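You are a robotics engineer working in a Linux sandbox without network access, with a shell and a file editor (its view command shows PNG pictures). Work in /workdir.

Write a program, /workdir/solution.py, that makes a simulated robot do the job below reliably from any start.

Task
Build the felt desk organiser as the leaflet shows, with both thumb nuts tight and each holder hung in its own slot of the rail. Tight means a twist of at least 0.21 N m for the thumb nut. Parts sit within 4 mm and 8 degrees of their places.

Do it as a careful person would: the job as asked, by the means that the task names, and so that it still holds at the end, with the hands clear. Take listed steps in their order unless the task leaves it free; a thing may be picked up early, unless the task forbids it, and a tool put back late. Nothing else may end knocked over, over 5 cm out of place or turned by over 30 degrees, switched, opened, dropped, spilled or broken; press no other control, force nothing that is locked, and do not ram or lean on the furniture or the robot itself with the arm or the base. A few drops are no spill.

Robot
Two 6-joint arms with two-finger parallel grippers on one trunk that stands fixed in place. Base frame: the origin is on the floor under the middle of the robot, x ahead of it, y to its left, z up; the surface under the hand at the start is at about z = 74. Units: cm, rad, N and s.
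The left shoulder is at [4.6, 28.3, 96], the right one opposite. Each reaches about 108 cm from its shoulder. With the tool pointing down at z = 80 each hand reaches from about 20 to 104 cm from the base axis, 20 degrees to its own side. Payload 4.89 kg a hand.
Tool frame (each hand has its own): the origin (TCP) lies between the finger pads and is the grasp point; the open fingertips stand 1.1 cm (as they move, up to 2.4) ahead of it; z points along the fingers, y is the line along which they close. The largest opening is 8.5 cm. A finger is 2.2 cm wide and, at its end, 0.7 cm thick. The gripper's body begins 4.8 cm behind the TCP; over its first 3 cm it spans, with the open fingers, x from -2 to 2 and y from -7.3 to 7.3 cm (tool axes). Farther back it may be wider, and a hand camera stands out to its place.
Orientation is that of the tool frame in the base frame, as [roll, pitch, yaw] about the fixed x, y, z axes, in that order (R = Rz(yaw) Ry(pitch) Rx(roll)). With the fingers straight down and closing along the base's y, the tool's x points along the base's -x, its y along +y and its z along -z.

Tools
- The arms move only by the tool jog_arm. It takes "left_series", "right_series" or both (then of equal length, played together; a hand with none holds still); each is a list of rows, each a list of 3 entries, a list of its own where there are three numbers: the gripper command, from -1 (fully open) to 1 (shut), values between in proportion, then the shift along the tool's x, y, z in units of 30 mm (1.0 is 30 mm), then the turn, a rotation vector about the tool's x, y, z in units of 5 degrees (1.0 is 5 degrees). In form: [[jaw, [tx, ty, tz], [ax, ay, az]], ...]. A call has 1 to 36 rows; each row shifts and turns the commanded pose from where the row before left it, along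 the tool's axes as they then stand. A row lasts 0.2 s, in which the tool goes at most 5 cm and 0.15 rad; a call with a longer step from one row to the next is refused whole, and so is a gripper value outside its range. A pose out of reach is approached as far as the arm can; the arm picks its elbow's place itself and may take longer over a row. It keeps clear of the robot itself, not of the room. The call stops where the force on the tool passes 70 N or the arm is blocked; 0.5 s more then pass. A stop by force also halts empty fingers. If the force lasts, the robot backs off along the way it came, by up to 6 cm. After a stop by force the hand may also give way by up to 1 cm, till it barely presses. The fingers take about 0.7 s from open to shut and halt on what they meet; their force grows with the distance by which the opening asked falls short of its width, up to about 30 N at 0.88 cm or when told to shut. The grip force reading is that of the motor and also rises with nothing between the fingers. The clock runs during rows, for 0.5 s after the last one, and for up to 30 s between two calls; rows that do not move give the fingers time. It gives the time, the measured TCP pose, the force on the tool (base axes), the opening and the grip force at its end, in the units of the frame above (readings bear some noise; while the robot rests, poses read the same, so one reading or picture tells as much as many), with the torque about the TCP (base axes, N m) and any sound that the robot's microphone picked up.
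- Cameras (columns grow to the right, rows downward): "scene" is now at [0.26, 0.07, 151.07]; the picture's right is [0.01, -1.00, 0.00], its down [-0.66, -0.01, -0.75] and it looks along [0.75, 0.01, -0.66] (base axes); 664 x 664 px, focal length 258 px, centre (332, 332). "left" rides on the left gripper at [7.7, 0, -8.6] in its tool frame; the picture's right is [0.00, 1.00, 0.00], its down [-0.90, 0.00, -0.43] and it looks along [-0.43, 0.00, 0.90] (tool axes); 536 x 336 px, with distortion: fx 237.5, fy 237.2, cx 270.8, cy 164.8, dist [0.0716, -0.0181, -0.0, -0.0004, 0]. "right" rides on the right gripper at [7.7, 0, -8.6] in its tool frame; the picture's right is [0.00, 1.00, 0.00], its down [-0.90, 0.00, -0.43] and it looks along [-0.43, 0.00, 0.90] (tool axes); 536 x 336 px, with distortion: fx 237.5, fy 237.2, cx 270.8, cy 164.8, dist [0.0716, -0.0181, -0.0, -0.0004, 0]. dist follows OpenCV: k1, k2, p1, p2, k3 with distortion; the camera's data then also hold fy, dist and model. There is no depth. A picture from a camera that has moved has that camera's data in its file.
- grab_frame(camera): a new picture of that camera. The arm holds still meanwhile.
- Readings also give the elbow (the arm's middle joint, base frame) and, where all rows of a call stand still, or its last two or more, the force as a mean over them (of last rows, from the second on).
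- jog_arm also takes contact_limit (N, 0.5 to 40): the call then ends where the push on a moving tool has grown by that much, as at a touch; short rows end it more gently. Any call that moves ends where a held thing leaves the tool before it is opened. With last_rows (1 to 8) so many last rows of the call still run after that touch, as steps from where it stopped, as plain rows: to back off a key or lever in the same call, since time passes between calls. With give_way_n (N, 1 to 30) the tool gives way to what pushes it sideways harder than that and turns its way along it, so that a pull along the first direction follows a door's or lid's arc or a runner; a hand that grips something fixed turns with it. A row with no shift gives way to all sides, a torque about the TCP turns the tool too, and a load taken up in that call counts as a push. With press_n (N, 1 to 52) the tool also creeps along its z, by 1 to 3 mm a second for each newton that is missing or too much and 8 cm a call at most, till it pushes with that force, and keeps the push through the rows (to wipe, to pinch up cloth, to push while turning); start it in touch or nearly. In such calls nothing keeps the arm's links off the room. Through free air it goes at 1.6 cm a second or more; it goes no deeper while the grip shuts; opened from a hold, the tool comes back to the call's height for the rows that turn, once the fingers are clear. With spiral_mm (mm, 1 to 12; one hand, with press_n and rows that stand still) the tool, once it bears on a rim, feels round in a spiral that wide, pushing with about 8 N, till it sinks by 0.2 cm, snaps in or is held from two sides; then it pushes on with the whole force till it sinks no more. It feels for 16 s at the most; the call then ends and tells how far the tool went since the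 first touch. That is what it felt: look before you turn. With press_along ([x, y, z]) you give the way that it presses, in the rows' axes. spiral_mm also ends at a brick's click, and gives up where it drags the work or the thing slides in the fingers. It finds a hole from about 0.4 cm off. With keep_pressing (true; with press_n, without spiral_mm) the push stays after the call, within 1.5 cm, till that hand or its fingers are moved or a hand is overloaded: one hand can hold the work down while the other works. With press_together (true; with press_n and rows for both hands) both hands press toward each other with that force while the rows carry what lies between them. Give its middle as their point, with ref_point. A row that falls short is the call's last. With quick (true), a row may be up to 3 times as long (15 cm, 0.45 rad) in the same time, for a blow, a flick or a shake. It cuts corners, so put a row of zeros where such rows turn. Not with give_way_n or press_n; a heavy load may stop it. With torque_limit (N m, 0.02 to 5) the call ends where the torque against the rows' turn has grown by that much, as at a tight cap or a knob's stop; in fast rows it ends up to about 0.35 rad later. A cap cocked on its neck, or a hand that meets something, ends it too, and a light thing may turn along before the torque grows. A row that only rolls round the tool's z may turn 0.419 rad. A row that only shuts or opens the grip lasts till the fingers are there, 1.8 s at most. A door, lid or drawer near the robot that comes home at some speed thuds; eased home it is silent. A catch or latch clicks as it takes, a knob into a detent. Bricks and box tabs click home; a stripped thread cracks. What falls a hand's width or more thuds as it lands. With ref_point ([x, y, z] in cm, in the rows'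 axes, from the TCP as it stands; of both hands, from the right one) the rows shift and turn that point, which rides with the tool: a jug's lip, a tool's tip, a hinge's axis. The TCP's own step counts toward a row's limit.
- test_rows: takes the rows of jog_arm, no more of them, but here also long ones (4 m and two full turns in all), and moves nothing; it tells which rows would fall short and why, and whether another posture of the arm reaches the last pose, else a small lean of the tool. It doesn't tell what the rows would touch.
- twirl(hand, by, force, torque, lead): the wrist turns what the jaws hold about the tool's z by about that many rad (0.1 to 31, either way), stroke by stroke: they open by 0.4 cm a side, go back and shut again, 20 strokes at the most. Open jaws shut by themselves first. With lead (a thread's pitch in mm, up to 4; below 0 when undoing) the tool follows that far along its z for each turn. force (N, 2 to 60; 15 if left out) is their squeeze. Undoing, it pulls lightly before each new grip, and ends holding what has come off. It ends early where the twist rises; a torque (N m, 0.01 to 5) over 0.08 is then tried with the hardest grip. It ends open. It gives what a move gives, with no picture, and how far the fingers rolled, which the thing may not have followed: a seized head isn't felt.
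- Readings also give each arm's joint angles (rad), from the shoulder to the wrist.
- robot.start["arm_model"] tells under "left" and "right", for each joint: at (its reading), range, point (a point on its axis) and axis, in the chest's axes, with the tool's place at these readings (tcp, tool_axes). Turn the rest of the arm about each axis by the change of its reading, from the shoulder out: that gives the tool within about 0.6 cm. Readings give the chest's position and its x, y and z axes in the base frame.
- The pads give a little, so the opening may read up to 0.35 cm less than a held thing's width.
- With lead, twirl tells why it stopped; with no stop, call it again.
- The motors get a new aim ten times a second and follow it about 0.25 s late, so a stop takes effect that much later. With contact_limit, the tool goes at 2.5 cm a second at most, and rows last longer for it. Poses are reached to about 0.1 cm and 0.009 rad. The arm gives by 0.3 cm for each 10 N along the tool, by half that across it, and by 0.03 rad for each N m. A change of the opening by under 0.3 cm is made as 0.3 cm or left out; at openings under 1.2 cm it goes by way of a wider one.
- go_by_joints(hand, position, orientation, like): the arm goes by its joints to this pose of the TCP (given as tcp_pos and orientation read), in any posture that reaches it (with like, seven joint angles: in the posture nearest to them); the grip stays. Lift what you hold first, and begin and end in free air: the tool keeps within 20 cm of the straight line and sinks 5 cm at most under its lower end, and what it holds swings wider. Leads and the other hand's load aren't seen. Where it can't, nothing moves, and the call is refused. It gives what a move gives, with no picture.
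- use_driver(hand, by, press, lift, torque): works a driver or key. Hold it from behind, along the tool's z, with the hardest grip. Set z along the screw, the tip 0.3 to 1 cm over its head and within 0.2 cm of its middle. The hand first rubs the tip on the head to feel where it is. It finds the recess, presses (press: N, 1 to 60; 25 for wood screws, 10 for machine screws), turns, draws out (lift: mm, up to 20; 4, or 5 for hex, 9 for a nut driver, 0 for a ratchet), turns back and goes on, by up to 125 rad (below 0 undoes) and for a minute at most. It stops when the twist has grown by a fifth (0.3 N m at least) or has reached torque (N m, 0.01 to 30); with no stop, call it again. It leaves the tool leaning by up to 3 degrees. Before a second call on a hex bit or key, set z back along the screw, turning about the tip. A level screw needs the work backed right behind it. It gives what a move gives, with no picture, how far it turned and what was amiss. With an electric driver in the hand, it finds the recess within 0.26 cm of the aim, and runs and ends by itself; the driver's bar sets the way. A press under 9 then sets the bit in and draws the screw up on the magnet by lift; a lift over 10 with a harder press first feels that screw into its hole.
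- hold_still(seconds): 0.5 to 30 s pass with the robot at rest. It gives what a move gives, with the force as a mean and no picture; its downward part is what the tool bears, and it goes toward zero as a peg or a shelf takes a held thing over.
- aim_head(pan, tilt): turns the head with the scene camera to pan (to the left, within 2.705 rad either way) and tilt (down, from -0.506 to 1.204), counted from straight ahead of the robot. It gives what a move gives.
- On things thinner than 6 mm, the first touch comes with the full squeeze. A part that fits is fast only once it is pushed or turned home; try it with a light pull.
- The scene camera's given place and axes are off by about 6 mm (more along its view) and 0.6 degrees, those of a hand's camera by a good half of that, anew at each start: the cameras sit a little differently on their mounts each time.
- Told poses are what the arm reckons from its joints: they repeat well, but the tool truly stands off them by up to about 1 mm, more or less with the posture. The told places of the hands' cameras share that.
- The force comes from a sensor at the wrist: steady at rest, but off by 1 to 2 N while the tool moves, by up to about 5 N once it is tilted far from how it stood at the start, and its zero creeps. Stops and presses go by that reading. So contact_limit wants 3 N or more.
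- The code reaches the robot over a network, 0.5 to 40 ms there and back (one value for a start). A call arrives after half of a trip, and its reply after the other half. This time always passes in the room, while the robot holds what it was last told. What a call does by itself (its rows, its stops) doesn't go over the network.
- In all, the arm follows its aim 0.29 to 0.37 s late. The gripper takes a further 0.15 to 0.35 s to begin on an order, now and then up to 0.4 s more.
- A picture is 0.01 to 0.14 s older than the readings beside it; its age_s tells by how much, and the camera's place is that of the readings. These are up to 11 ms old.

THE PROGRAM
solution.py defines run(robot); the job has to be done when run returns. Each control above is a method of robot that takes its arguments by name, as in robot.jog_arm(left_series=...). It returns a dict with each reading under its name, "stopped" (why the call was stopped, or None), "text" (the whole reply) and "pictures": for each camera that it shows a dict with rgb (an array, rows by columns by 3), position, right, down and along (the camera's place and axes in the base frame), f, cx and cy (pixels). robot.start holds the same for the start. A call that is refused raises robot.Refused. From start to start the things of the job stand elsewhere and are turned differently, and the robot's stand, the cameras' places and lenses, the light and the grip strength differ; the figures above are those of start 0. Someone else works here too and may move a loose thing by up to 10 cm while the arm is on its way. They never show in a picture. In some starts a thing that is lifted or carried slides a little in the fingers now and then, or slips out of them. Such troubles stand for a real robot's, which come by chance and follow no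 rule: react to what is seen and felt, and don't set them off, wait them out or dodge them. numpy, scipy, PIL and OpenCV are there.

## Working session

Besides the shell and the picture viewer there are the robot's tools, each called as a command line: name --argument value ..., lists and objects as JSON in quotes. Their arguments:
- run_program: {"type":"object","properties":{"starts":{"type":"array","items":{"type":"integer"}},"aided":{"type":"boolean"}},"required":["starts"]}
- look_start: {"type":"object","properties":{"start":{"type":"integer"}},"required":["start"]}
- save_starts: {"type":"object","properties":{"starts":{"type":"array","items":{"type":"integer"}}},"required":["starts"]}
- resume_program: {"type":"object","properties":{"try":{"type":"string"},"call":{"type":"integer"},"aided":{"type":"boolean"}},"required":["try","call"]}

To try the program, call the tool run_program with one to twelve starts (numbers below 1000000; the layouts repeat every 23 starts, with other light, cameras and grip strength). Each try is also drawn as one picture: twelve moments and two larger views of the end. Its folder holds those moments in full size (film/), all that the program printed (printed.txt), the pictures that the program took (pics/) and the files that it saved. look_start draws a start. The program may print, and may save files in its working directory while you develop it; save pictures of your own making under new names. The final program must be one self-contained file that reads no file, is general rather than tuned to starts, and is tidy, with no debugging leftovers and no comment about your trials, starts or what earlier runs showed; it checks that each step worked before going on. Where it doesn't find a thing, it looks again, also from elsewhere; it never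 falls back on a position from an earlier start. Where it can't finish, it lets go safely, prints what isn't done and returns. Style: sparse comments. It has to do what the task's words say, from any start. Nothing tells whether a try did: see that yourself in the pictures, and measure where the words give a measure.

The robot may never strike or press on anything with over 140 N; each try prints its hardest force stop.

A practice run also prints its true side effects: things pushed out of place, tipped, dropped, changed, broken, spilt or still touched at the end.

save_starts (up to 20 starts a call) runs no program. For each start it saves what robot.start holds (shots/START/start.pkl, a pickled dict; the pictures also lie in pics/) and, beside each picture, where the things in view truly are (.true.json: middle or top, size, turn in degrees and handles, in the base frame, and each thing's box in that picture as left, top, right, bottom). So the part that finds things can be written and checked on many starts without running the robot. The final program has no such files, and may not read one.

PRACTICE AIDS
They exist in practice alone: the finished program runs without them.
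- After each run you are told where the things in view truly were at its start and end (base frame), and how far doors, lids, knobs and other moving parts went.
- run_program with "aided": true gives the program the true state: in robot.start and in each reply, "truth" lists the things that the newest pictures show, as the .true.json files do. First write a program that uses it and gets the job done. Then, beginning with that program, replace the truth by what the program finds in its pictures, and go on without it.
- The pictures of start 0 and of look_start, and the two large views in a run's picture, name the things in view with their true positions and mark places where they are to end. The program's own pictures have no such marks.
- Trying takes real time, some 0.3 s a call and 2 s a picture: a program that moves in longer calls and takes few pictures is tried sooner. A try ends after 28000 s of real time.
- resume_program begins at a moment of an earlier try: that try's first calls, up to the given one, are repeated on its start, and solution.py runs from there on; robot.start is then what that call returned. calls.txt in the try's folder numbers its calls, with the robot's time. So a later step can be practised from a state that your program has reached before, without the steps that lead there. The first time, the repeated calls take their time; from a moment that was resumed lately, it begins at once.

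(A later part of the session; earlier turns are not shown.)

```bash
cd /workdir; cat dev/src/g_building.py
```

```text
# Building. For each part in the leaflet's order: its place on the base, and the height at which it goes in.

SEATS = {"first post": (pose((-ROD, 0, PLATE)), ROD_TOP),
         "second post": (pose((ROD, 0, PLATE), about(Z, 180)), ROD_TOP),
         "wide panel": (pose((0, 0, RIB)), POST_TOP),
         "rail": (pose((0, 0, 8.7)), POST_TOP),
         "narrow panel": (pose((0, 0, 11.1)), POST_TOP),
         "top bar": (pose((0, 0, POST_TOP)), ROD_TOP),
         "first nut": (pose((-ROD, 0, 17.2)), ROD_TOP),
         "second nut": (pose((ROD, 0, 17.2)), ROD_TOP)}
RAIL_TOP = 11.1
FEET = {name: RAIL_TOP + 0.28 - SHAPES[name].corners[:, 2].max() for name in SLOTS}
SEATS.update({name: (pose((x, -1.3, FEET[name])), FEET[name] + 1.6) for name, x in SLOTS.items()})
FRAME = Solids.join([SHAPES["base"].solids] + [SHAPES[name].solids.at(SEATS[name][0]) for name in list(SEATS)[:6]])
GROOVED = ("wide panel", "rail", "narrow panel")
TIGHT = 0.32


def coaxial(tools):
    return tools[:, 2, 2] < -0.999


def near(edges, spot, radius):
    return edges[norm(edges[:, :3] - spot, axis=1) < radius]


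class Builder(Handler):
    def __init__(self, robot):
        super().__init__(robot)
        self.site, self.tight = None, set()

    def small_parts(self):
        return [part for part in self.parts.values() if part.shape.radius < 7 and not part.lost]

    def seat(self, part):
        return self.base.T @ SEATS[part.name][0]

    def rise(self, part):
        seat, entry = SEATS[part.name]
        return entry - seat[2, 3]

    def offset(self, part, points=None):
        """How far points of the part, or else its middle, are from their seat in the base's axes; and its turn."""
        turned, seat = part.T @ part.shape.twins, self.seat(part)
        angles = apart(turned, seat)[1]
        points = part.shape.middle[None] if points is None else np.array(points, float)
        shifts = (carry(turned[angles.argmin()], points) - carry(seat, points)) @ self.base.T[:3, :3]
        return shifts.squeeze(), angles.min()

    def is_seated(self, part):
        """A holder's weight presses the rail a little into the felt, so it may hang that much lower."""
        shift, angle = self.offset(part)
        shift[2] += np.clip(-shift[2], 0, 0.35) * (part.name in SLOTS)
        tilt = 1.5 if part.shape.radius > 12 else 12 if part.shape is NUT else 7.5
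        return max(norm(shift) / 0.38, angle / tilt) < 1 + 0.1 * np.clip(self.misses - 2, 0, 5)

    def is_engaged(self, part):
        """Whether the part is already on its rod, in its grooves or in its slot."""
        if part.name in SLOTS:
            points = [(x, 0.6, RAIL_TOP - FEET[part.name]) for x in (-1, 1)]
        else:
            points = [(-14, 0, 0), (14, 0, 0)] if part.shape.radius > 12 else [(0, 0, 0), (0, 0, 2)]
        shifts, angle = self.offset(part, points)
        return (norm(shifts[:, :2], axis=1).max() < 0.5 and shifts[:, 2].min() > -1.3
                and shifts[:, 2].max() < self.rise(part) - 0.2 and (angle < 15 or part.shape is POST))

    def hover(self, part):
        """Where the part waits before it goes in, from its seat."""
        return (0, -1.3, self.rise(part) + 0.6) if part.name in SLOTS else (0, 0, self.rise(part) + 1.3)

    def plan(self, part, site=None, keep_out=None):
        base, seat = self.base.T if site is None else site, SEATS[part.name][0]
        twins, first = part.shape.twins[::2 if part.shape is NUT else 1], self.hover(part)
        if self.is_engaged(part):
            twins, first = twins[[apart(base @ seat @ twins, part.T)[1].argmin()]], self.offset(part)[0]
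        shifts = np.vstack([first, np.outer(np.linspace(first[2], 0, 2 + int(first[2] / 3)), Z)])
        ways = [base @ pose(shifts) @ seat @ twin for twin in twins]
        return Plan(self, part, ways, coaxial if part.shape is NUT else None, keep_out)

    def choose_site(self):
        """Where the base is best slid to, so that the hands reach all over it."""
        base, small = self.base, self.small_parts()
        x, y, yaw = np.mgrid[-28:5, -12:13:2, -24:25:4].reshape(3, -1)
        sites = nudged(base.T, np.c_[x, y, np.zeros((len(x), 3)), np.radians(yaw)], base.centre())
        cost = 0.1 * np.hypot(x, y) + 0.04 * abs(yaw) + 2 * (abs(x) + abs(y) + abs(yaw) > 0)
        fixed, plate = self.others(base, *small), base.shape.solids[:1]
        for t in np.linspace(0, 1, 9)[1:]:
            cost[plate.at(between(base.T, sites, t)).gap(fixed) < min(plate.at(base.T).gap(fixed) - 0.05, 1.2)] = NEVER
        fetcher = min(self.arms, key=lambda arm: norm(arm.shoulder - self.parts["wide panel"].centre()))
        probes = [(self.arms, pose([(x, 0, 21)], DOWN), 2, 900) for x in (-ROD, ROD)]
        probes += [(self.arms, pose([(x, -3.5, 18)], about(X, 15) @ DOWN), 2, 100) for x in SLOTS.values()]
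        probes += [([fetcher], pose([(-3, 0, 25), (3, 0, 25)], DOWN), 6, 25)]
        for arms, tools, weight, fine in probes:
            stretch = np.min([arm.posture(sites @ tool)[0] for arm in arms for tool in tools], 0)
            cost += weight * ramp(stretch, REACH - 4, REACH - 1) + fine * ramp(stretch, REACH - 1.2, REACH + 9)
        cost += 30 * ramp(self.room(carry(sites, base.shape.corners)).min(1), 3, 0)
        sites, cost = sites[np.argsort(cost)[:900]], np.sort(cost)[:900]
        swept = plate.at(between(base.T, sites[:, None], np.linspace(0, 1, 7)))
        cost += 6 * ramp(FRAME.at(sites).gap(fixed, 6.0), 6, 0) ** 2
        in_way = np.array([(swept.gap(p.solids()).min(1) < 1.0) & (apart(sites, base.T)[0] > 0.1) for p in small])
        cost += 3.5 * in_way.sum(0) + sum(ramp(FRAME.at(sites).gap(p.solids(), 4.0), 4, 1) * ~flags
                                          for p, flags in zip(small, in_way))
        return sites[cost.argmin()]

    def prepare(self):
        """Clears the way for the base and slides it within reach; tells whether it is there."""
        if self.site is None:
            self.site = self.choose_site()
        base, site = self.base, self.site
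        swept = base.shape.solids[:1].at(straight(base.T, site, 3)).flat()
        far = apart(base.T, site)[0] > 0.9 or apart(base.T, site)[1] > 4
        later = solids_of(self.fixtures) + FRAME.at(site)
        for part in sorted(self.small_parts(), key=lambda p: not self.holder(p)):
            now, then = (fetching(self.arms, part, around).min() for around in (self.others(part), later))
            if self.holder(part) or far and part.solids().gap(swept) < 0.9 or then > now + 6:
                self.advance(self.plan(part, site, swept + FRAME.at(site)))
                return False
        if far:
            self.drag(site)
        return not far

    def drag(self, site):
        """Slides the base over the table by its two rods."""
        base, holds = self.base, {}
        path = straight(base.T, site, 0.5)
        heading, pitch, roll, height = np.array(list(product(range(-60, 61, 15), (25, 35, 45, 55), (0, 180),
                                                             (6, 8, 10, 12, 14)))).T
        R = about(Z, heading) @ about(Y, -pitch) @ DOWN @ about(Z, roll)
        for arm in self.arms:
            rod = ROD * arm.side * np.sign(base.T[1, 0]) * X
            tools = pose(place(path, rod)[:, None] + height[:, None] * Z - R[:, :, 2], R)
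            ends = tools[[0, -1]] @ pose(-BACK * Z)
            checked = np.concatenate([tools[::4], tools[-1:], ends])
            gap = (arm.links(checked) + hand_solids(4.0).at(checked)).gap(self.others(base) + TOP).min(0)
            gap = np.minimum(gap, hand_solids(4.0).at(tools[0]).gap(base.solids()))
            cost = strain(arm, checked).max(0) + 0.15 * height + 4 * ramp(gap, 1.5, 0.3) + 0.01 * abs(heading)
            cost[(gap < 0.3) | (heading * arm.side > 15)] = NEVER
            if cost.min() == NEVER:
                raise NoWay("no way to take the base by its rods")
            holds[arm] = rod, height[cost.argmin()], R[cost.argmin()]

        def tool(arm, T):
            rod, height, R = holds[arm]
            return pose(place(T, rod) + height * Z - R[:, 2], R)

        for arm in self.arms:
            self.jaws(arm, 4.0)
            self.travel(arm, tool(arm, base.T) @ pose(-BACK * Z))
        self.check_base()
        for arm in self.arms:
            if self.glide(arm, tool(arm, base.T), 0.6, contact_limit=6):
                raise Trouble("a hand met something on its way to a rod")
        for arm in self.arms:
            self.jaws(arm, 0)
        stopped = "a rod was missed"
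        if all(0.3 < arm.width < 0.9 for arm in self.arms):
            path = straight(base.T, site, 0.5)
            stopped = self.jog({arm: tool(arm, path) for arm in self.arms}, contact_limit=25)
            base.move(path[sum(apart(tool(arm, path), arm.T)[0] for arm in self.arms).argmin()])
        for arm in self.arms:
            self.jaws(arm, 4.0)
            self.back_off(arm)
        self.check_base()
        if stopped:
            raise Trouble(f"sliding the base: {stopped}")

    def check_base(self):
        self.base.shots = [self.shoot(arm) for arm in self.arms]
        if not self.refit(self.base, self.base.shots, doubt=SETTLED):
            raise Lost(self.base, "is not where it was")

    def watch(self, arm, part, count, keep_out=NOTHING):
        """Shots of where the part meets the frame, by the free hand from around it and by the part's own hand."""
        observer, edges, spot = self.other(arm), part.edges(), part.centre()
        if part.shape.radius > 12:
            ends = carry(part.T, part.shape.middle + np.outer((-14, 14), X))
            if self.is_engaged(part):
                edge_sets = [edges, self.base.edges()] + [near(edges, end, 8) for end in ends]
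                return self.look_around(observer, edge_sets, count, (24, 32), keep_out, 5.0) + [self.shoot(arm)]
            spot = min(ends, key=lambda end: norm(end - observer.shoulder))
        entry = self.base.T[2, 3] + (RAIL_TOP if part.name in SLOTS else SEATS[part.name][1])
        spot[2] = np.clip(entry, edges[:, 2].min(), edges[:, 2].max())
        edge_sets = [near(edges, spot, 6), near(self.base.edges(), spot, 8)]
        return self.look_around(observer, edge_sets, count, (19, 26, 34), keep_out) + [self.shoot(arm)]

    def glance(self):
        return [self.shoot(arm) for arm in self.arms if not arm.is_home()]

    def lower(self, arm, goal, pace, limit):
        """Lowers the held part, yielding to chamfers that push it aside; tells whether it got there."""
        rest = arm.load
        for _ in range(5):
            height = arm.T[2, 3]
            if not self.glide(arm, goal, pace, contact_limit=limit):
                return True
            push = (self.feel(arm) - rest)[:3]
            if norm(push[:2]) < max(0.5 * push[2], 0.8) and arm.T[2, 3] > height - 0.15:
                break
            aside = 0.07 * ramp(norm(push[:2]), 0.5, 3) * unit(push * (1, 1, 0))
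            goal = pose(aside) @ goal
            self.glide(arm, pose(aside + 0.04 * Z) @ arm.T)
        return False

    def is_caught(self, arm):
        """Whether the held part withstands a light pull."""
        start = arm.T
        caught = self.glide(arm, pose(0.6 * Z) @ start, 0.12, contact_limit=4)
        self.glide(arm, start, 0.3, contact_limit=4)
        return bool(caught)

    def enter(self, arm, part, tool):
        """Gets the held part started on its rod or in its slot; into the grooves it goes one end first."""
        rise = self.rise(part)
        shifts = [pose(RNG.normal(size=3) * (0.05, 0.05, 0) * min(self.misses, 2) + (rise + 0.4) * Z)]
        if part.name in GROOVED:
            corner = np.array([14.4, 0, POST_TOP + 0.4])
            shifts[0] = nudged(shifts[0], np.array([-0.35, 0, 0, 0, 0.04, 0]), corner)
        self.settle(arm, tool(shifts[0]), 0.07, place(inv(tool(pose())) @ self.seat(part), (0, 0, 0)))
        arm.free_load = self.feel(arm)
        if part.shape is NUT:
            self.glide(arm, tool(pose(-1.3 * Z) @ shifts[0]), 0.12, contact_limit=4)
            return self.is_caught(arm) or self.misses > 1 and self.is_engaged(part)
        if not self.lower(arm, tool(pose(-1.1 * Z) @ shifts[0]), 0.12, 3 if part.name in SLOTS else 4):
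            return False
        if part.name in GROOVED:
            self.glide(arm, tool(pose((0.45, 0, -1.1)) @ shifts[0]), 0.12, contact_limit=5)
            if not self.lower(arm, tool(pose((0.1, 0, rise - 0.7))), 0.06, 5):
                return False
        return part.shape.radius < 12 or abs((self.feel(arm) - arm.free_load)[3:] @ self.base.T[:3, 1]) < 0.24

    def joggle(self, arm):
        """Eases the held part off the step that a rod has below its thread."""
        self.glide(arm, pose(0.08 * Z) @ arm.T)
        for _ in range(4):
            push = (self.feel(arm) - arm.free_load) * (1, 1, 0, 0, 0, 1)
            if norm(push[:3]) < 1.5 and abs(push[5]) < 0.12:
                break
            self.glide(arm, nudged(arm.T, push * (0.03, 0.03, 0, 0, 0, 0.025), arm.T[:3, 3]))
        t = np.linspace(0, 2 * np.pi, 37)
        shifts = np.c_[0.13 * np.sin(2 * t), 0.2 * np.sin(5 * t), -0.06 * t] @ self.base.T[:3, :3].T
        self.jog({arm: pose(shifts) @ arm.T}, contact_limit=15)

    def seat_down(self, arm, part, tool):
        """Lowers the entered part till just over its seat. The felt is soft and a push would wedge the rail."""
        x, y, z = self.offset(part)[0]
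        if z > 1.5:
            self.lower(arm, tool(pose((0 if part.name in GROOVED else x / 2, y / 2, 0.6))), 0.5, 9)
        height = tool(pose(0.1 * Z))[2, 3]
        for attempt in range(4):
            self.glide(arm, pose((height - arm.T[2, 3]) * Z) @ arm.T, 0.15, contact_limit=4 + min(self.misses, 4))
            if part.name in GROOVED or part.name in SLOTS or arm.T[2, 3] < height + 0.2 or attempt == 3:
                break
            self.joggle(arm)

    def insert(self, arm, part, seat):
        """Brings the held part to its seat, given in the base's frame, and lets go of it once it is seen there."""
        hover, observer = pose(self.hover(part)), self.other(arm)

        def tool(shift):
            return self.base.T @ shift @ seat @ inv(arm.hold)

        def give_up(why):
            self.misses += 1
            self.draw_out(arm, pose((tool(hover)[2, 3] - arm.T[2, 3]) * Z) @ arm.T)
            raise Trouble(f"the {part.name} {why}")

        if not self.is_engaged(part):
            if abs(self.offset(part)[0][:2]).max() > 2:
                self.lift(arm)
            for _ in range(3):
                self.travel(arm, tool(hover))
                if not self.refit(part, self.watch(arm, part, 2), True):
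                    self.misses += 1
                    if self.misses % 3 == 0:
                        self.put_aside(arm)
                    raise Trouble(f"the {part.name} cannot be made out in the hand")
                if norm(carry(tool(hover) @ arm.hold - part.T, part.shape.corners), axis=1).max() < 0.8:
                    break
            if observer.solids().gap(arm.solids(straight(arm.T, tool(pose()), 3)).flat()) < 2:
                self.withdraw(observer)
            self.glide(arm, tool(hover), 0.6)
            if not self.enter(arm, part, tool):
                give_up("did not go in")
        if part.shape is NUT:
            self.tighten(arm, part)
        else:
            self.seat_down(arm, part, tool)
        retreat = arm.solids(arm.T @ pose(-BACK * Z), False)
        seen = any(self.refit(part, self.watch(arm, part, count, retreat), True) for count in (1, 2))
        if arm.part and not (seen and self.is_engaged(part)):
            give_up("did not go down")
        if arm.part and abs(self.offset(part)[0][2] - 0.1) > 0.25:
            self.seat_down(arm, part, tool)
        self.let_go(arm)
        if not self.refit(part, self.glance(), True, np.r_[0.2, 0.2, 0.3, [0.2 / part.shape.radius] * 3]):
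            raise Lost(part, "is not to be seen in its place")
        if not self.is_seated(part):
            self.misses += 1
            raise Trouble(f"the {part.name} is not yet in its place")

    def tighten(self, arm, part):
        arm.release()
        stops = 0
        for _ in range(7):
            reply = self.read(self.robot.twirl(hand=arm.name, by=31, force=25, torque=TIGHT, lead=1.0), True)
            stops += "torque" in (reply["stopped"] or "")
            if stops > 1:
                self.tight.add(part)
                break
        arm.asked, part.T = arm.width, self.seat(part)

    def mount(self, part):
        """Does the next step for a part; tells whether it is in place."""
        if not self.holder(part) and self.is_seated(part) and (part.shape is not NUT or part in self.tight):
            if part.name not in SLOTS:
                part.T = self.seat(part)
            self.base.mounted.append(part)
            self.misses, self.left.shunned, self.right.shunned = 0, [], []
            return True
        plan = self.plan(part)
        arm = self.advance(plan)
        if arm:
            self.insert(arm, part, inv(self.base.T) @ plan.ways[plan.step[3]][-1])
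        return False

    def assign(self, first, second):
        """Gives two like parts the seats that are the easier to get them to."""
        if first.lost or second.lost:
            return
        costs = []
        for _ in range(2):
            costs.append(sum(min(self.plan(part).cost, 50) for part in (first, second)))
            first.T, second.T, first.shots, second.shots = second.T, first.T, second.shots, first.shots
        if costs[1] < costs[0]:
            first.T, second.T, first.shots, second.shots = second.T, first.T, second.shots, first.shots

    def locate(self, part, shots=()):
        """The frame, and a part that was last seen in it, are first looked for in their places."""
        if part.mounted:
            part.lost = not self.follow(part, 2 * np.diag(PUSHED), self.close_ups(part.edges(), 3, (28, 36)))
        elif self.site is not None and part is not self.base and self.is_engaged(part):
            part.lost, part.shots = False, []
            part.lost = self.confirm(part, True) < 0.45
        else:
            part.lost = True
        if part.lost:
            super().locate(part, shots)

    def persist(self, step, *needed):
        """Repeats a step until it tells that it is done, and picks up after whatever goes wrong."""
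        troubles = 0
        for _ in range(32):
            try:
                for part in self.parts.values():
                    if part.lost and part.searches < 2:
                        self.locate(part)
                if troubles > 9 or any(part.lost for part in (self.base, *needed)):
                    break
                if step():
                    return True
            except (Trouble, self.robot.Refused) as trouble:
                print(trouble)
                troubles += 1
        return False

    def let_be(self):
        """Sets down whatever is held and draws both hands back."""
        for attempt, arm in product(range(3), self.arms):
            with suppress(Trouble, self.robot.Refused):
                if arm.part and self.is_engaged(arm.part):
                    self.let_go(arm)
                elif arm.part and attempt < 2:
                    self.put_aside(arm)
                elif arm.part:
                    self.glide(arm, pose((TABLE - 0.5 - arm.part.lowest()) * Z) @ arm.T, 0.5, contact_limit=4)
                    self.let_go(arm)
                self.withdraw(arm)

    def build(self):
        """Does the leaflet's steps in their order, as far as they can be done."""
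        self.survey()
        if not self.base.mounted:
            self.persist(self.prepare, self.parts["wide panel"])
        for name in SEATS:
            part = self.parts[name]
            if part in self.base.mounted:
                continue
            if name.startswith("first"):
                self.assign(part, self.parts[name.replace("first", "second")])
            if not self.persist(partial(self.mount, part), part):
                if name not in SLOTS and part.shape is not NUT:
                    return
                self.let_be()


def run(robot):
    builder = Builder(robot)
    try:
        builder.build()
    except (Trouble, robot.Refused) as trouble:
        print(trouble)
    builder.let_be()
    missing = [name for name in SEATS if builder.parts[name] not in builder.base.mounted]
    print("Not done: " + ", ".join(missing) if missing else "The organiser is built.")
```

```bash
cd /workdir; cat dev/src/a_geometry.py dev/src/b_parts.py
```

```text
"""Builds the felt desk organiser. Lengths are in cm, poses are 4x4 matrices in the base frame."""
from contextlib import suppress
from functools import cached_property, partial
from itertools import islice, product

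import cv2
import numpy as np
from numpy.linalg import inv, norm
from scipy.linalg import block_diag
from scipy.spatial import ConvexHull
from scipy.spatial.transform import Rotation

TABLE = 74.0
X, Y, Z = EYE = np.eye(3)
DOWN = np.diag([-1.0, 1.0, -1.0])
RNG = np.random.default_rng(0)


# Geometry

def rot(vector):
    vector = np.asarray(vector, float)
    return Rotation.from_rotvec(vector.reshape(-1, 3)).as_matrix().reshape(vector.shape + (3,))


def about(axis, degrees):
    return rot(np.radians(degrees)[..., None] * axis)


def rotvec(R):
    return Rotation.from_matrix(R[..., :3, :3].reshape(-1, 3, 3)).as_rotvec().reshape(R.shape[:-2] + (3,))


def pose(p=(0, 0, 0), R=EYE):
    p = np.asarray(p, float)
    T = np.zeros(np.broadcast_shapes(p.shape[:-1], R.shape[:-2]) + (4, 4))
    T[..., :3, :3], T[..., :3, 3], T[..., 3, 3] = R, p, 1
    return T


def carry(T, points):
    return points @ T[..., :3, :3].swapaxes(-1, -2) + T[..., None, :3, 3]


def place(T, point):
    return T[..., :3, :3] @ np.asarray(point, float) + T[..., :3, 3]


def unit(v):
    return v / np.maximum(norm(v, axis=-1, keepdims=True), 1e-9)


def dot(a, b):
    return (a * b).sum(-1)


def nudged(T, step, pivot):
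    """T shifted by step[:3] and turned by step[3:] about a point, all in base axes."""
    R = rot(step[..., 3:])
    return pose(pivot + step[..., :3] - (R @ pivot[..., None])[..., 0], R) @ T


def apart(A, B, point=(0, 0, 0)):
    """Distance at a point and angle in degrees between two poses."""
    return norm(place(A, point) - place(B, point), axis=-1), np.degrees(norm(rotvec(inv(A) @ B), axis=-1))


class Solids:
    """Rounded boxes: poses (..., n, 4, 4) and sizes (..., n, 4), three half lengths and a radius."""

    def __init__(self, T, size):
        self.T, self.size = T, size

    @classmethod
    def boxes(cls, rows):
        rows = np.array([list(r) + [0] * (7 - len(r)) for r in rows], float).reshape(-1, 7)
        low, high, radius = rows[:, 0:6:2], rows[:, 1:6:2], rows[:, 6:]
        return cls(pose((low + high) / 2), np.c_[(high - low) / 2 - radius, radius])

    @classmethod
    def join(cls, groups):
        groups = list(groups)
        batch = np.broadcast_shapes(*(g.T.shape[:-3] for g in groups))
        return cls(np.concatenate([np.broadcast_to(g.T, batch + g.T.shape[-3:]) for g in groups], -3),
                   np.concatenate([np.broadcast_to(g.size, batch + g.size.shape[-2:]) for g in groups], -2))

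    def __add__(self, other):
        return Solids.join([self, other])

    def __getitem__(self, which):
        return Solids(self.T[..., which, :, :], self.size[..., which, :])

    def at(self, T):
        return Solids(T[..., None, :, :] @ self.T, self.size)

    def flat(self):
        return Solids(self.T.reshape(-1, 4, 4), np.broadcast_to(self.size, self.T.shape[:-2] + (4,)).reshape(-1, 4))

    def corners(self):
        signs = np.array(list(product((-1, 1), repeat=3)))
        return carry(self.T, signs * (self.size[..., None, :3] + self.size[..., None, 3:]))

    def lowest(self):
        return (self.T[..., 2, 3] - dot(abs(self.T[..., 2, :3]), self.size[..., :3]) - self.size[..., 3]).min(-1)

    def gap(self, fixed, far=3.0):
        """Clearance to fixed solids for each pose of this batch, by separating axes."""
        own = self.flat()
        turn, half = fixed.T[:, :3, :3], fixed.size[:, :3]
        centre = (own.T[None, :, :3, 3] - fixed.T[:, None, :3, 3]) @ turn
        outside = centre - np.clip(centre, -half[:, None], half[:, None])
        reach = norm(own.size[:, :3], axis=1) + own.size[:, 3] + fixed.size[:, 3:] + far
        j, i = np.nonzero(dot(outside, outside) < reach ** 2)
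        sides = own.T[i, :3, :3].swapaxes(1, 2) @ turn[j]
        crossed = np.cross(EYE[None, :, None], sides[:, None]).reshape(-1, 9, 3)
        axes = np.concatenate([np.broadcast_to(EYE, sides.shape), sides, crossed, outside[j, i][:, None]], 1)
        length = norm(axes, axis=2)
        space = (abs(axes @ centre[j, i][..., None]) - abs(axes) @ half[j][..., None]
                 - abs(axes @ sides.swapaxes(1, 2)) @ own.size[i, :3, None])[..., 0]
        space = np.where(length > 1e-4, space / np.maximum(length, 1e-4), -np.inf).max(1)
        result = np.full(len(own.T), float(far))
        np.minimum.at(result, i, space - own.size[i, 3] - fixed.size[j, 3])
        return result.reshape(self.T.shape[:-2]).min(-1)

    def contain(self, points):
        inside = np.zeros(len(points), bool)
        for T, size in zip(self.T, self.size):
            inside |= (abs((points - T[:3, 3]) @ T[:3, :3]) < size[:3] + size[3]).all(1)
        return inside

    def hide(self, points, eye, grow=-0.04):
        """Which points are out of the eye's sight."""
        turn, half = self.T[:, :3, :3], self.size[:, :3] + 0.75 * self.size[:, 3:] + grow
        mid = points.mean(0)
        way = unit(mid - eye)
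        along = np.clip((self.T[:, :3, 3] - eye) @ way, 0, norm(mid - eye))
        off = norm(self.T[:, :3, 3] - eye - along[:, None] * way, axis=1)
        near = off < norm(half, axis=1) + norm(points - mid, axis=1).max()
        turn, half, centre = turn[near], half[near][:, None], self.T[near][:, None, :3, 3]
        start = (eye - centre) @ turn
        ray = (points - eye) @ turn
        ray[abs(ray) < 1e-9] = 1e-9
        middle, spread = -start / ray, abs(half / ray)
        a, b = middle - spread, middle + spread
        enter = np.maximum(np.maximum(a[..., 0], a[..., 1]), a[..., 2])
        leave = np.minimum(np.minimum(b[..., 0], b[..., 1]), b[..., 2])
        return ((leave > np.maximum(enter, 0)) & (enter < 1)).any(0)


NOTHING = Solids.boxes([])


def tip_ahead(width):
    return np.sqrt(32.5 - (width / 2 - 0.6) ** 2) - 3.27


def hand_solids(width, spare=0.0):
    """The gripper as it opens from a width by some more, in the tool frame; fingers first, the camera last."""
    w, t, wide = width / 2, tip_ahead(width), min(width + spare, 8.5) / 2
    sides = [(1.1, wide + 0.8, t - 1.0, t), (1.1, wide + 1.4, t - 3.9, t - 1.0), (2.0, wide + 1.7, -4.8, t - 3.8),
             (1.4, wide + 3.1, -4.8, t - 4.4)]
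    rows = [(-x, x, *sorted((s * w, s * y)), low, high) for x, y, low, high in sides for s in (-1, 1)]
    links, body = 4.8 + 0.6 * wide, 6.5 + 0.2 * wide
    return Solids.boxes(rows + [(-1.4, 1.4, -links, links, -5.5, t - 5.8), (-2, 2, -body, body, -9.5, -4.8),
                                (-3.8, 3.8, -3.8, 3.8, -16, -7.6, 2.6), (-5.3, -2.5, -2, 2, -12.8, -9.1),
                                (3, 10.1, -2.4, 2.4, -13.2, -8.5)])


def between(A, B, t):
    t = np.asarray(t, float)[..., None]
    return pose(A[..., :3, 3] * (1 - t) + B[..., :3, 3] * t, A[..., :3, :3] @ rot(rotvec(inv(A) @ B) * t))


def straight(A, B, step=1.0):
    distance, angle = apart(A, B)
    return between(A, B, np.linspace(0, 1, 2 + int(distance / step + angle / 4)))


# Parts. An edge sample is a point, its tangent and, on a cylinder's outline, a signed radius.

ROD, PLATE, RIB, POST_TOP, ROD_TOP = 15.55, 0.9, 1.5, 16.2, 18.1


def line(a, b, radius=0.0):
    a, b = np.array(a, float), np.array(b, float)
    length = norm(b - a)
    n = int(np.ceil(min(length / 0.3, 3 + length / 0.9)))
    points = a + (np.arange(n)[:, None] + 1) / (n + 1) * (b - a)
    return np.vstack([np.c_[points, np.tile([*unit(b - a), r], (n, 1))] for r in {radius, -radius}])


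def ring(x, y, z, radius, n=10):
    a = np.arange(n) * 2 * np.pi / n
    c, s, o = np.cos(a), np.sin(a), np.zeros(n)
    return np.c_[x + radius * c, y + radius * s, o + z, -s, c, o, o]


def rim(x0, x1, y0, y1, z, corner=0.0):
    return np.vstack([line((x0 + corner, y, z), (x1 - corner, y, z)) for y in (y0, y1)]
                     + [line((x, y0 + corner, z), (x, y1 - corner, z)) for x in (x0, x1)])


def block(x0, x1, y0, y1, z0, z1, corner=0.0):
    uprights = [line((x, y, z0), (x, y, z1), corner)
                for x in (x0 + corner, x1 - corner) for y in (y0 + corner, y1 - corner)]
    return np.vstack([rim(x0, x1, y0, y1, z, corner) for z in (z0, z1)] + uprights)


def chain(*points):
    return np.vstack([line(a, b) for a, b in zip(points, points[1:])])


class Shape:
    """A kind of part. A grip is (closing axis, its two faces, where the pads may bear, where to aim them)."""

    def __init__(self, colour, boxes, edges, grips=(), twins=(), middle=None):
        self.colour, self.grips = colour, grips
        self.solids = Solids.boxes(boxes)
        self.edges = np.vstack(edges)
        self.corners = self.solids.corners().reshape(-1, 3)
        half, centres = self.solids.size[:, :3] + self.solids.size[:, 3:], self.solids.T[:, :3, 3]
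        self.weight_at = np.average(centres, 0, half.prod(1))
        box = RNG.choice(len(half), 80, p=half.prod(1) / half.prod(1).sum())
        self.filling = centres[box] + half[box] * RNG.uniform(-1, 1, (80, 3))
        self.middle = (self.corners.min(0) + self.corners.max(0)) / 2 if middle is None else np.array(middle)
        self.radius = norm(self.corners - self.middle, axis=1).max()
        self.twins = self.turned([EYE, *twins])
        self.rests = self.resting_poses()

    @cached_property
    def grasps(self):
        return grasps_of(self)

    def turned(self, rotations):
        R = np.array(rotations)
        return pose(self.middle - R @ self.middle, R)

    def resting_poses(self):
        """The ways it can lie on a level top, the upright one first."""
        hull = ConvexHull(self.corners)
        planes = np.unique(hull.equations.round(3), axis=0)
        rests = []
        for plane in sorted(planes, key=lambda p: p[2]):
            up = -unit(plane[:3])
            if any((self.twins[:, :3, :3] @ T[2, :3] @ up).max() > 0.999 for T in rests):
                continue
            T = pose(R=Rotation.align_vectors([Z], [up])[0].as_matrix())
            points = carry(T, self.corners)
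            T[:3, 3] = -np.r_[place(T, self.middle)[:2], points[:, 2].min()]
            points, weight = carry(T, self.corners), place(T, self.weight_at)
            foot = ConvexHull(points[points[:, 2] < 0.03, :2]).equations
            if -(foot @ np.r_[weight[:2], 1]).max() > 0.06 * weight[2]:
                rests.append(T)
        return np.array(rests)


class Grasps:
    """Ways to hold a shape: tool poses in its frame, with their widths and how poor they are."""

    def __init__(self, groups):
        self.T, self.width, self.poor = map(np.concatenate, zip(*groups))

    def hands(self, which, spare):
        widths, index = np.unique(self.width[which], return_inverse=True)
        hands = [hand_solids(w, spare) for w in widths]
        return Solids(np.array([h.T for h in hands])[index], np.array([h.size for h in hands])[index])


def grasps_of(shape):
    found = []
    pad = np.mgrid[-1:1.01:0.125, -3.4:0:0.125].reshape(2, -1).T
    for axis, (low, high), patches, aims in shape.grips:
        width, plane = high - low, np.delete(EYE, axis, 0)
        tips, ways, poor = [], [], []
        for aim, angle in product(aims, np.radians(np.arange(0, 360, 15))):
            way = np.array([np.cos(angle), np.sin(angle)])
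            ahead = np.sign(way) * (np.arange(2) == abs(way).argmax())
            deepest = ((shape.corners @ plane.T - aim) @ ahead).max() - 0.2 - 1.1 * abs(way).min()
            for depth in np.unique(np.minimum((-0.2, 0.5, 1.2), deepest / abs(way).max())):
                tip = aim + depth * way
                a, b = (tip + pad @ [[-way[1], way[0]], way]).T
                on = np.any([(a > p[0]) & (a < p[1]) & (b > p[2]) & (b < p[3]) for p in patches], 0)
                if on.sum() / 64 > 0.7:
                    lever = norm(np.array([a[on].mean(), b[on].mean()]) - plane @ shape.weight_at)
                    tips.append(tip @ plane + EYE[axis] * (low + high) / 2)
                    ways.append(way @ plane)
                    poor.append(0.35 / np.sqrt(a[on].var() + b[on].var()) + 64 / on.sum() + 0.15 * lever)
        tips, ways, poor = np.array(tips), np.array(ways), np.array(poor)
        for closing in (EYE[axis], -EYE[axis]):
            R = np.stack([np.cross(closing, ways), closing + 0 * ways, ways], 2)
            T = pose(tips - ways * tip_ahead(width), R)
            ok = hand_solids(width + 0.2).at(T).gap(shape.solids) > 0.05
            turns = shape.twins[:12:2] if shape is NUT else shape.twins[:1]
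            found += [(turn @ T[ok], np.full(ok.sum(), width), poor[ok]) for turn in turns]
    return Grasps(found)


HALF_TURNS = [about(axis, 180) for axis in EYE]


def base_shape():
    plate, rib = (-17.25, 17.25, -6.83, 3.15, 0, PLATE), (-14.5, 14.5, -0.43, 0.43, PLATE, RIB)
    rods = [(x - 0.3, x + 0.3, -0.3, 0.3, PLATE - 0.3, ROD_TOP, 0.3) for x in (-ROD, ROD)]
    edges = [block(*plate, 1.0), block(*rib)] + [line((x, 0, PLATE + 0.3), (x, 0, 17), 0.29) for x in (-ROD, ROD)]
    return Shape("dark", [plate, rib] + rods, edges, middle=(0, -1.84, 0.4))


def post_shape():
    h = POST_TOP - PLATE
    edges = [ring(0, 0, h, 0.35), ring(0, 0, 0, 0.55)]
    for z, w in ((0, 0.5), (h, 0.73)):
        corners = [(1, w), (1.8, w), (1.8, 1.1), (-1, 1.1), (-1, -1.1), (1.8, -1.1), (1.8, -w), (1, -w), (1, w)]
        edges.append(chain(*[(x, y, z) for x, y in corners]))
    for s in (-1, 1):
        edges += [line((x, s * 1.1, 0), (x, s * 1.1, h)) for x in (-1, 1.8)]
        edges += [chain((x, s * 0.5, 0), (x, s * 0.5, h - 0.8), (x, s * 0.73, h)) for x in (1.0, 1.8)]
    heights = (13.5, 11.5, 8.5)
    grips = [(1, (-1.1, 1.1), [(-1, 1.8, 0, h)], [(0.3, z) for z in heights]),
             (0, (-1.0, 1.8), [(-1.1, 1.1, 0, h)], [(0, z) for z in heights])]
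    return Shape("metal", [(-1, 1, -1.1, 1.1, 0, h), (1, 1.8, 0.55, 1.1, 0, h), (1, 1.8, -1.1, -0.55, 0, h)],
                 edges, grips)


ALONG = (0, -3, 3, -7, 7)


def panel_shape(colour, h, thickness=0.9):
    box = (-14.4, 14.4, -thickness / 2, thickness / 2, 0, h)
    grips = [(1, (-0.45, 0.45), [(-14.4, 14.4, 0, h)], list(product(ALONG, (1.8, h - 1.8)))),
             (2, (0, h), [(-14.4, 14.4, -0.45, 0.45)], list(product(ALONG, [0])))]
    return Shape(colour, [box], [block(*box)], grips, HALF_TURNS)


def bar_shape():
    box = (-16.7, 16.7, -1.1, 1.1, 0, 1)
    holes = [ring(x, 0, z, 0.37) for x in (-ROD, ROD) for z in (-0.001, 1.001)]
    grips = [(1, (-1.1, 1.1), [(-16.7, 16.7, 0, 1)], list(product(ALONG, [0.5]))),
             (2, (0, 1), [(-16.7, 16.7, -1.1, 1.1)], list(product(ALONG, [0])))]
    return Shape("white", [box], [block(*box)] + holes, grips, HALF_TURNS)


SLOTS = {"cable hook": 10.15, "marker pocket": 3.38, "clip dish": -3.38, "pen cup": -10.15}


def rail_shape():
    edges = [line((-14.4, 0.45, z), (14.4, 0.45, z)) for z in (0, 2.4)]
    edges += [line((-13.4, -1.2, z), (13.4, -1.2, z)) for z in (0, 2.2)]
    for s in (-1, 1):
        corners = [(s * 14.4, 0.45), (s * 14.4, -0.45), (s * 13.4, -0.45), (s * 13.4, -1.2)]
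        edges += [chain(*[(x, y, z) for x, y in corners]) for z in (0, 2.4)]
        edges += [line((x, y, 0), (x, y, 2.4)) for x, y in corners]
    edges += [rim(x - 1.34, x + 1.34, -0.92, -0.45, z) for x in SLOTS.values() for z in (0, 2.4)]
    grips = [(1, (-1.2, 0.45), [(-13.4, 13.4, 0, 2.2)], list(product(ALONG, [1.2]))),
             (2, (0, 2.4), [(-14.4, 14.4, -0.45, 0.45)], list(product(ALONG, [0])))]
    return Shape("metal", [(-14.4, 14.4, -0.45, 0.45, 0, 2.4), (-13.4, 13.4, -1.2, -0.45, 0, 2.3)], edges, grips)


def nut_shape():
    edges = [ring(0, 0, 1.6, 1.35, 24), ring(0, 0, 0.5, 1.37, 24), ring(0, 0, 0, 0.8, 12), ring(0, 0, -0.001, 0.38, 8),
             line((0, 0, 0.5), (0, 0, 1.6), 1.38), line((0, 0, 0), (0, 0, 0.5), 0.8)]
    shape = Shape("dark", [(-1.4, 1.4, -1.4, 1.4, 0.5, 1.6, 0.55), (-0.8, 0.8, -0.8, 0.8, 0, 0.8, 0.4)], edges,
                  [(1, (-1.4, 1.4), [(-0.8, 0.8, 0.5, 1.6)], [(0, 0.95)])], about(Z, np.arange(15, 360, 15)))
    shape.rests = pose([(0, 0, 0), (0, 0, 1.6), (-1.05, 0, 1.38)], about(Y, np.array([0, 180, 90])))
    return shape


def hanger(h):
    """The bridge and the tapered tongue on a holder's back."""
    edges = [line((-1.2, 0.73, h), (1.2, 0.73, h)), line((-0.95, 0.6, h - 1.88), (0.95, 0.6, h - 1.88))]
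    for s in (-1, 1):
        edges += [chain((s * 1.2, 0, h), (s * 1.2, 0.73, h), (s * 1.2, 0.73, h - 1.5), (s * 0.95, 0.6, h - 1.88)),
                  line((s * 1.2, 0.45, h - 0.28), (s * 1.2, 0.45, h - 1.5))]
    return [(-1.2, 1.2, 0, 0.73, h - 0.28, h), (-1.2, 1.2, 0.45, 0.73, h - 1.55, h),
            (-0.95, 0.95, 0.55, 0.63, h - 1.85, h)], edges


def holder_shape(colour, d, h):
    boxes, edges = hanger(h)
    boxes += [(-2.05, 2.05, -0.2, 0, 0, h), (-2.05, 2.05, -d, 0.2 - d, 0, h), (-2.2, 2.2, 0.1 - d, -0.1, 0, 0.2),
              (-2.3, -2.1, 0.25 - d, -0.25, 0, h), (2.1, 2.3, 0.25 - d, -0.25, 0, h)]
    outer = block(-2.29, 2.29, -d, 0, 0, h, 0.4)
    edges += [outer[(outer[:, 1] < -0.01) | (outer[:, 2] < h - 0.01) | (abs(outer[:, 0]) > 1.2)],
              rim(-2.1, 2.1, 0.19 - d, -0.19, h, 0.3)]
    aims = [(y, z) for y in (-d / 2, -2.1) for z in (h - 1.5, h / 2, 1.3)]
    grips = [(0, (-2.3, 2.3), [(0.3 - d, -0.3, 0, h)], aims),
             (1, (-d, 0), [(-2, 2, 0, h - 1.6)], [(x, z) for x in (-1, 0, 1) for z in (0.8, h / 2 - 0.6)]),
             (1, (-d, 0.73), [(-1.2, 1.2, h - 1.5, h)], [(0, h - 1.2)])]
    return Shape(colour, boxes, edges, grips, middle=(0, -d / 2, h / 2))


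def hook_shape():
    w, d, t, h = 1.39, 3.33, 0.37, 5.0
    boxes, edges = hanger(h)
    walls = [(-t, 0, 0, h), (-d, 0, 0, 0.55), (-d, t - d, 0, 2.3)]
    profile = [(0, 0), (0, h), (-t, h), (-t, 0.55), (t - d, 0.55), (t - d, 2.3), (-d, 2.3), (-d, 0), (0, 0)]
    edges += [chain(*[(x, y, z) for y, z in profile]) for x in (-w, w)]
    edges += [line((-w, y, z), (w, y, z)) for y, z in profile[2:]]
    grips = [(0, (-w, w), walls, [(-2.4, 0.7), (-1.7, 1.0), (-0.9, 0.8), (-0.2, 2.5)]),
             (1, (-d, 0), [(-w, w, 0, 2.3)], [(x, 1.1) for x in (-0.6, 0, 0.6)])]
    return Shape("red", boxes + [(-w, w, *wall) for wall in walls], edges, grips, middle=(0, -d / 2, h / 2))


def fixture_shape(boxes, colour="wood"):
    return Shape(colour, boxes, [block(*box) for box in boxes])


POST, NUT = post_shape(), nut_shape()
SHAPES = {"base": base_shape(), "wide panel": panel_shape("blue", 7.2), "narrow panel": panel_shape("teal", 5.0),
          "top bar": bar_shape(), "rail": rail_shape(), "first post": POST, "second post": POST,
          "pen cup": holder_shape("orange", 4.15, 7.5), "clip dish": holder_shape("yellow", 3.95, 3.2),
          "marker pocket": holder_shape("green", 2.78, 5.5), "cable hook": hook_shape(),
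          "first nut": NUT, "second nut": NUT}
SQUEEZED = {"wide panel": panel_shape("blue", 7.2, 0.64), "narrow panel": panel_shape("teal", 5.0, 0.64)}
LEAFLET = fixture_shape([(-21.5, 21.5, -0.3, 9, 0, 30)], "white")
PEG_HOLDER = fixture_shape([(-5.5, 5.5, -3, 3, 0, 1.8)] + [(x - .3, x + .3, -.3, .3, 1.8, 4.1) for x in (-3.25, 3.25)])
SLOTTED_HOLDER = fixture_shape([(x - 1.5, x + 1.5, -6.4, 6.2, 0, 2.2) for x in (-6, 6)])


class Thing:
    """A part or fixture with its believed pose. Parts that are mounted on it move with it."""

    def __init__(self, name, shape, T=None):
        self.name, self.shape, self.T, self.lost = name, shape, T, T is None
        self.form, self.mounted, self.shots, self.searches = shape, [], [], 0

    def move(self, T):
        for part in self.mounted:
            part.T = T @ inv(self.T) @ part.T
        self.T = T

    def copy_at(self, T):
        twin = Thing(self.name, self.shape, self.T)
        twin.form, twin.mounted = self.form, [part.copy_at(part.T) for part in self.mounted]
        twin.move(T)
        return twin

    def solids(self):
        return Solids.join(t.form.solids.at(t.T) for t in [self] + self.mounted)

    def edges(self):
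        return np.vstack([np.c_[carry(t.T, t.form.edges[:, :3]), t.form.edges[:, 3:6] @ t.T[:3, :3].T,
                                t.form.edges[:, 6]] for t in [self] + self.mounted])

    def centre(self):
        return place(self.T, self.shape.middle)

    def lowest(self):
        return self.shape.solids.at(self.T).lowest()


def solids_of(things):
    return Solids.join([NOTHING] + [t.solids() for t in things])
```

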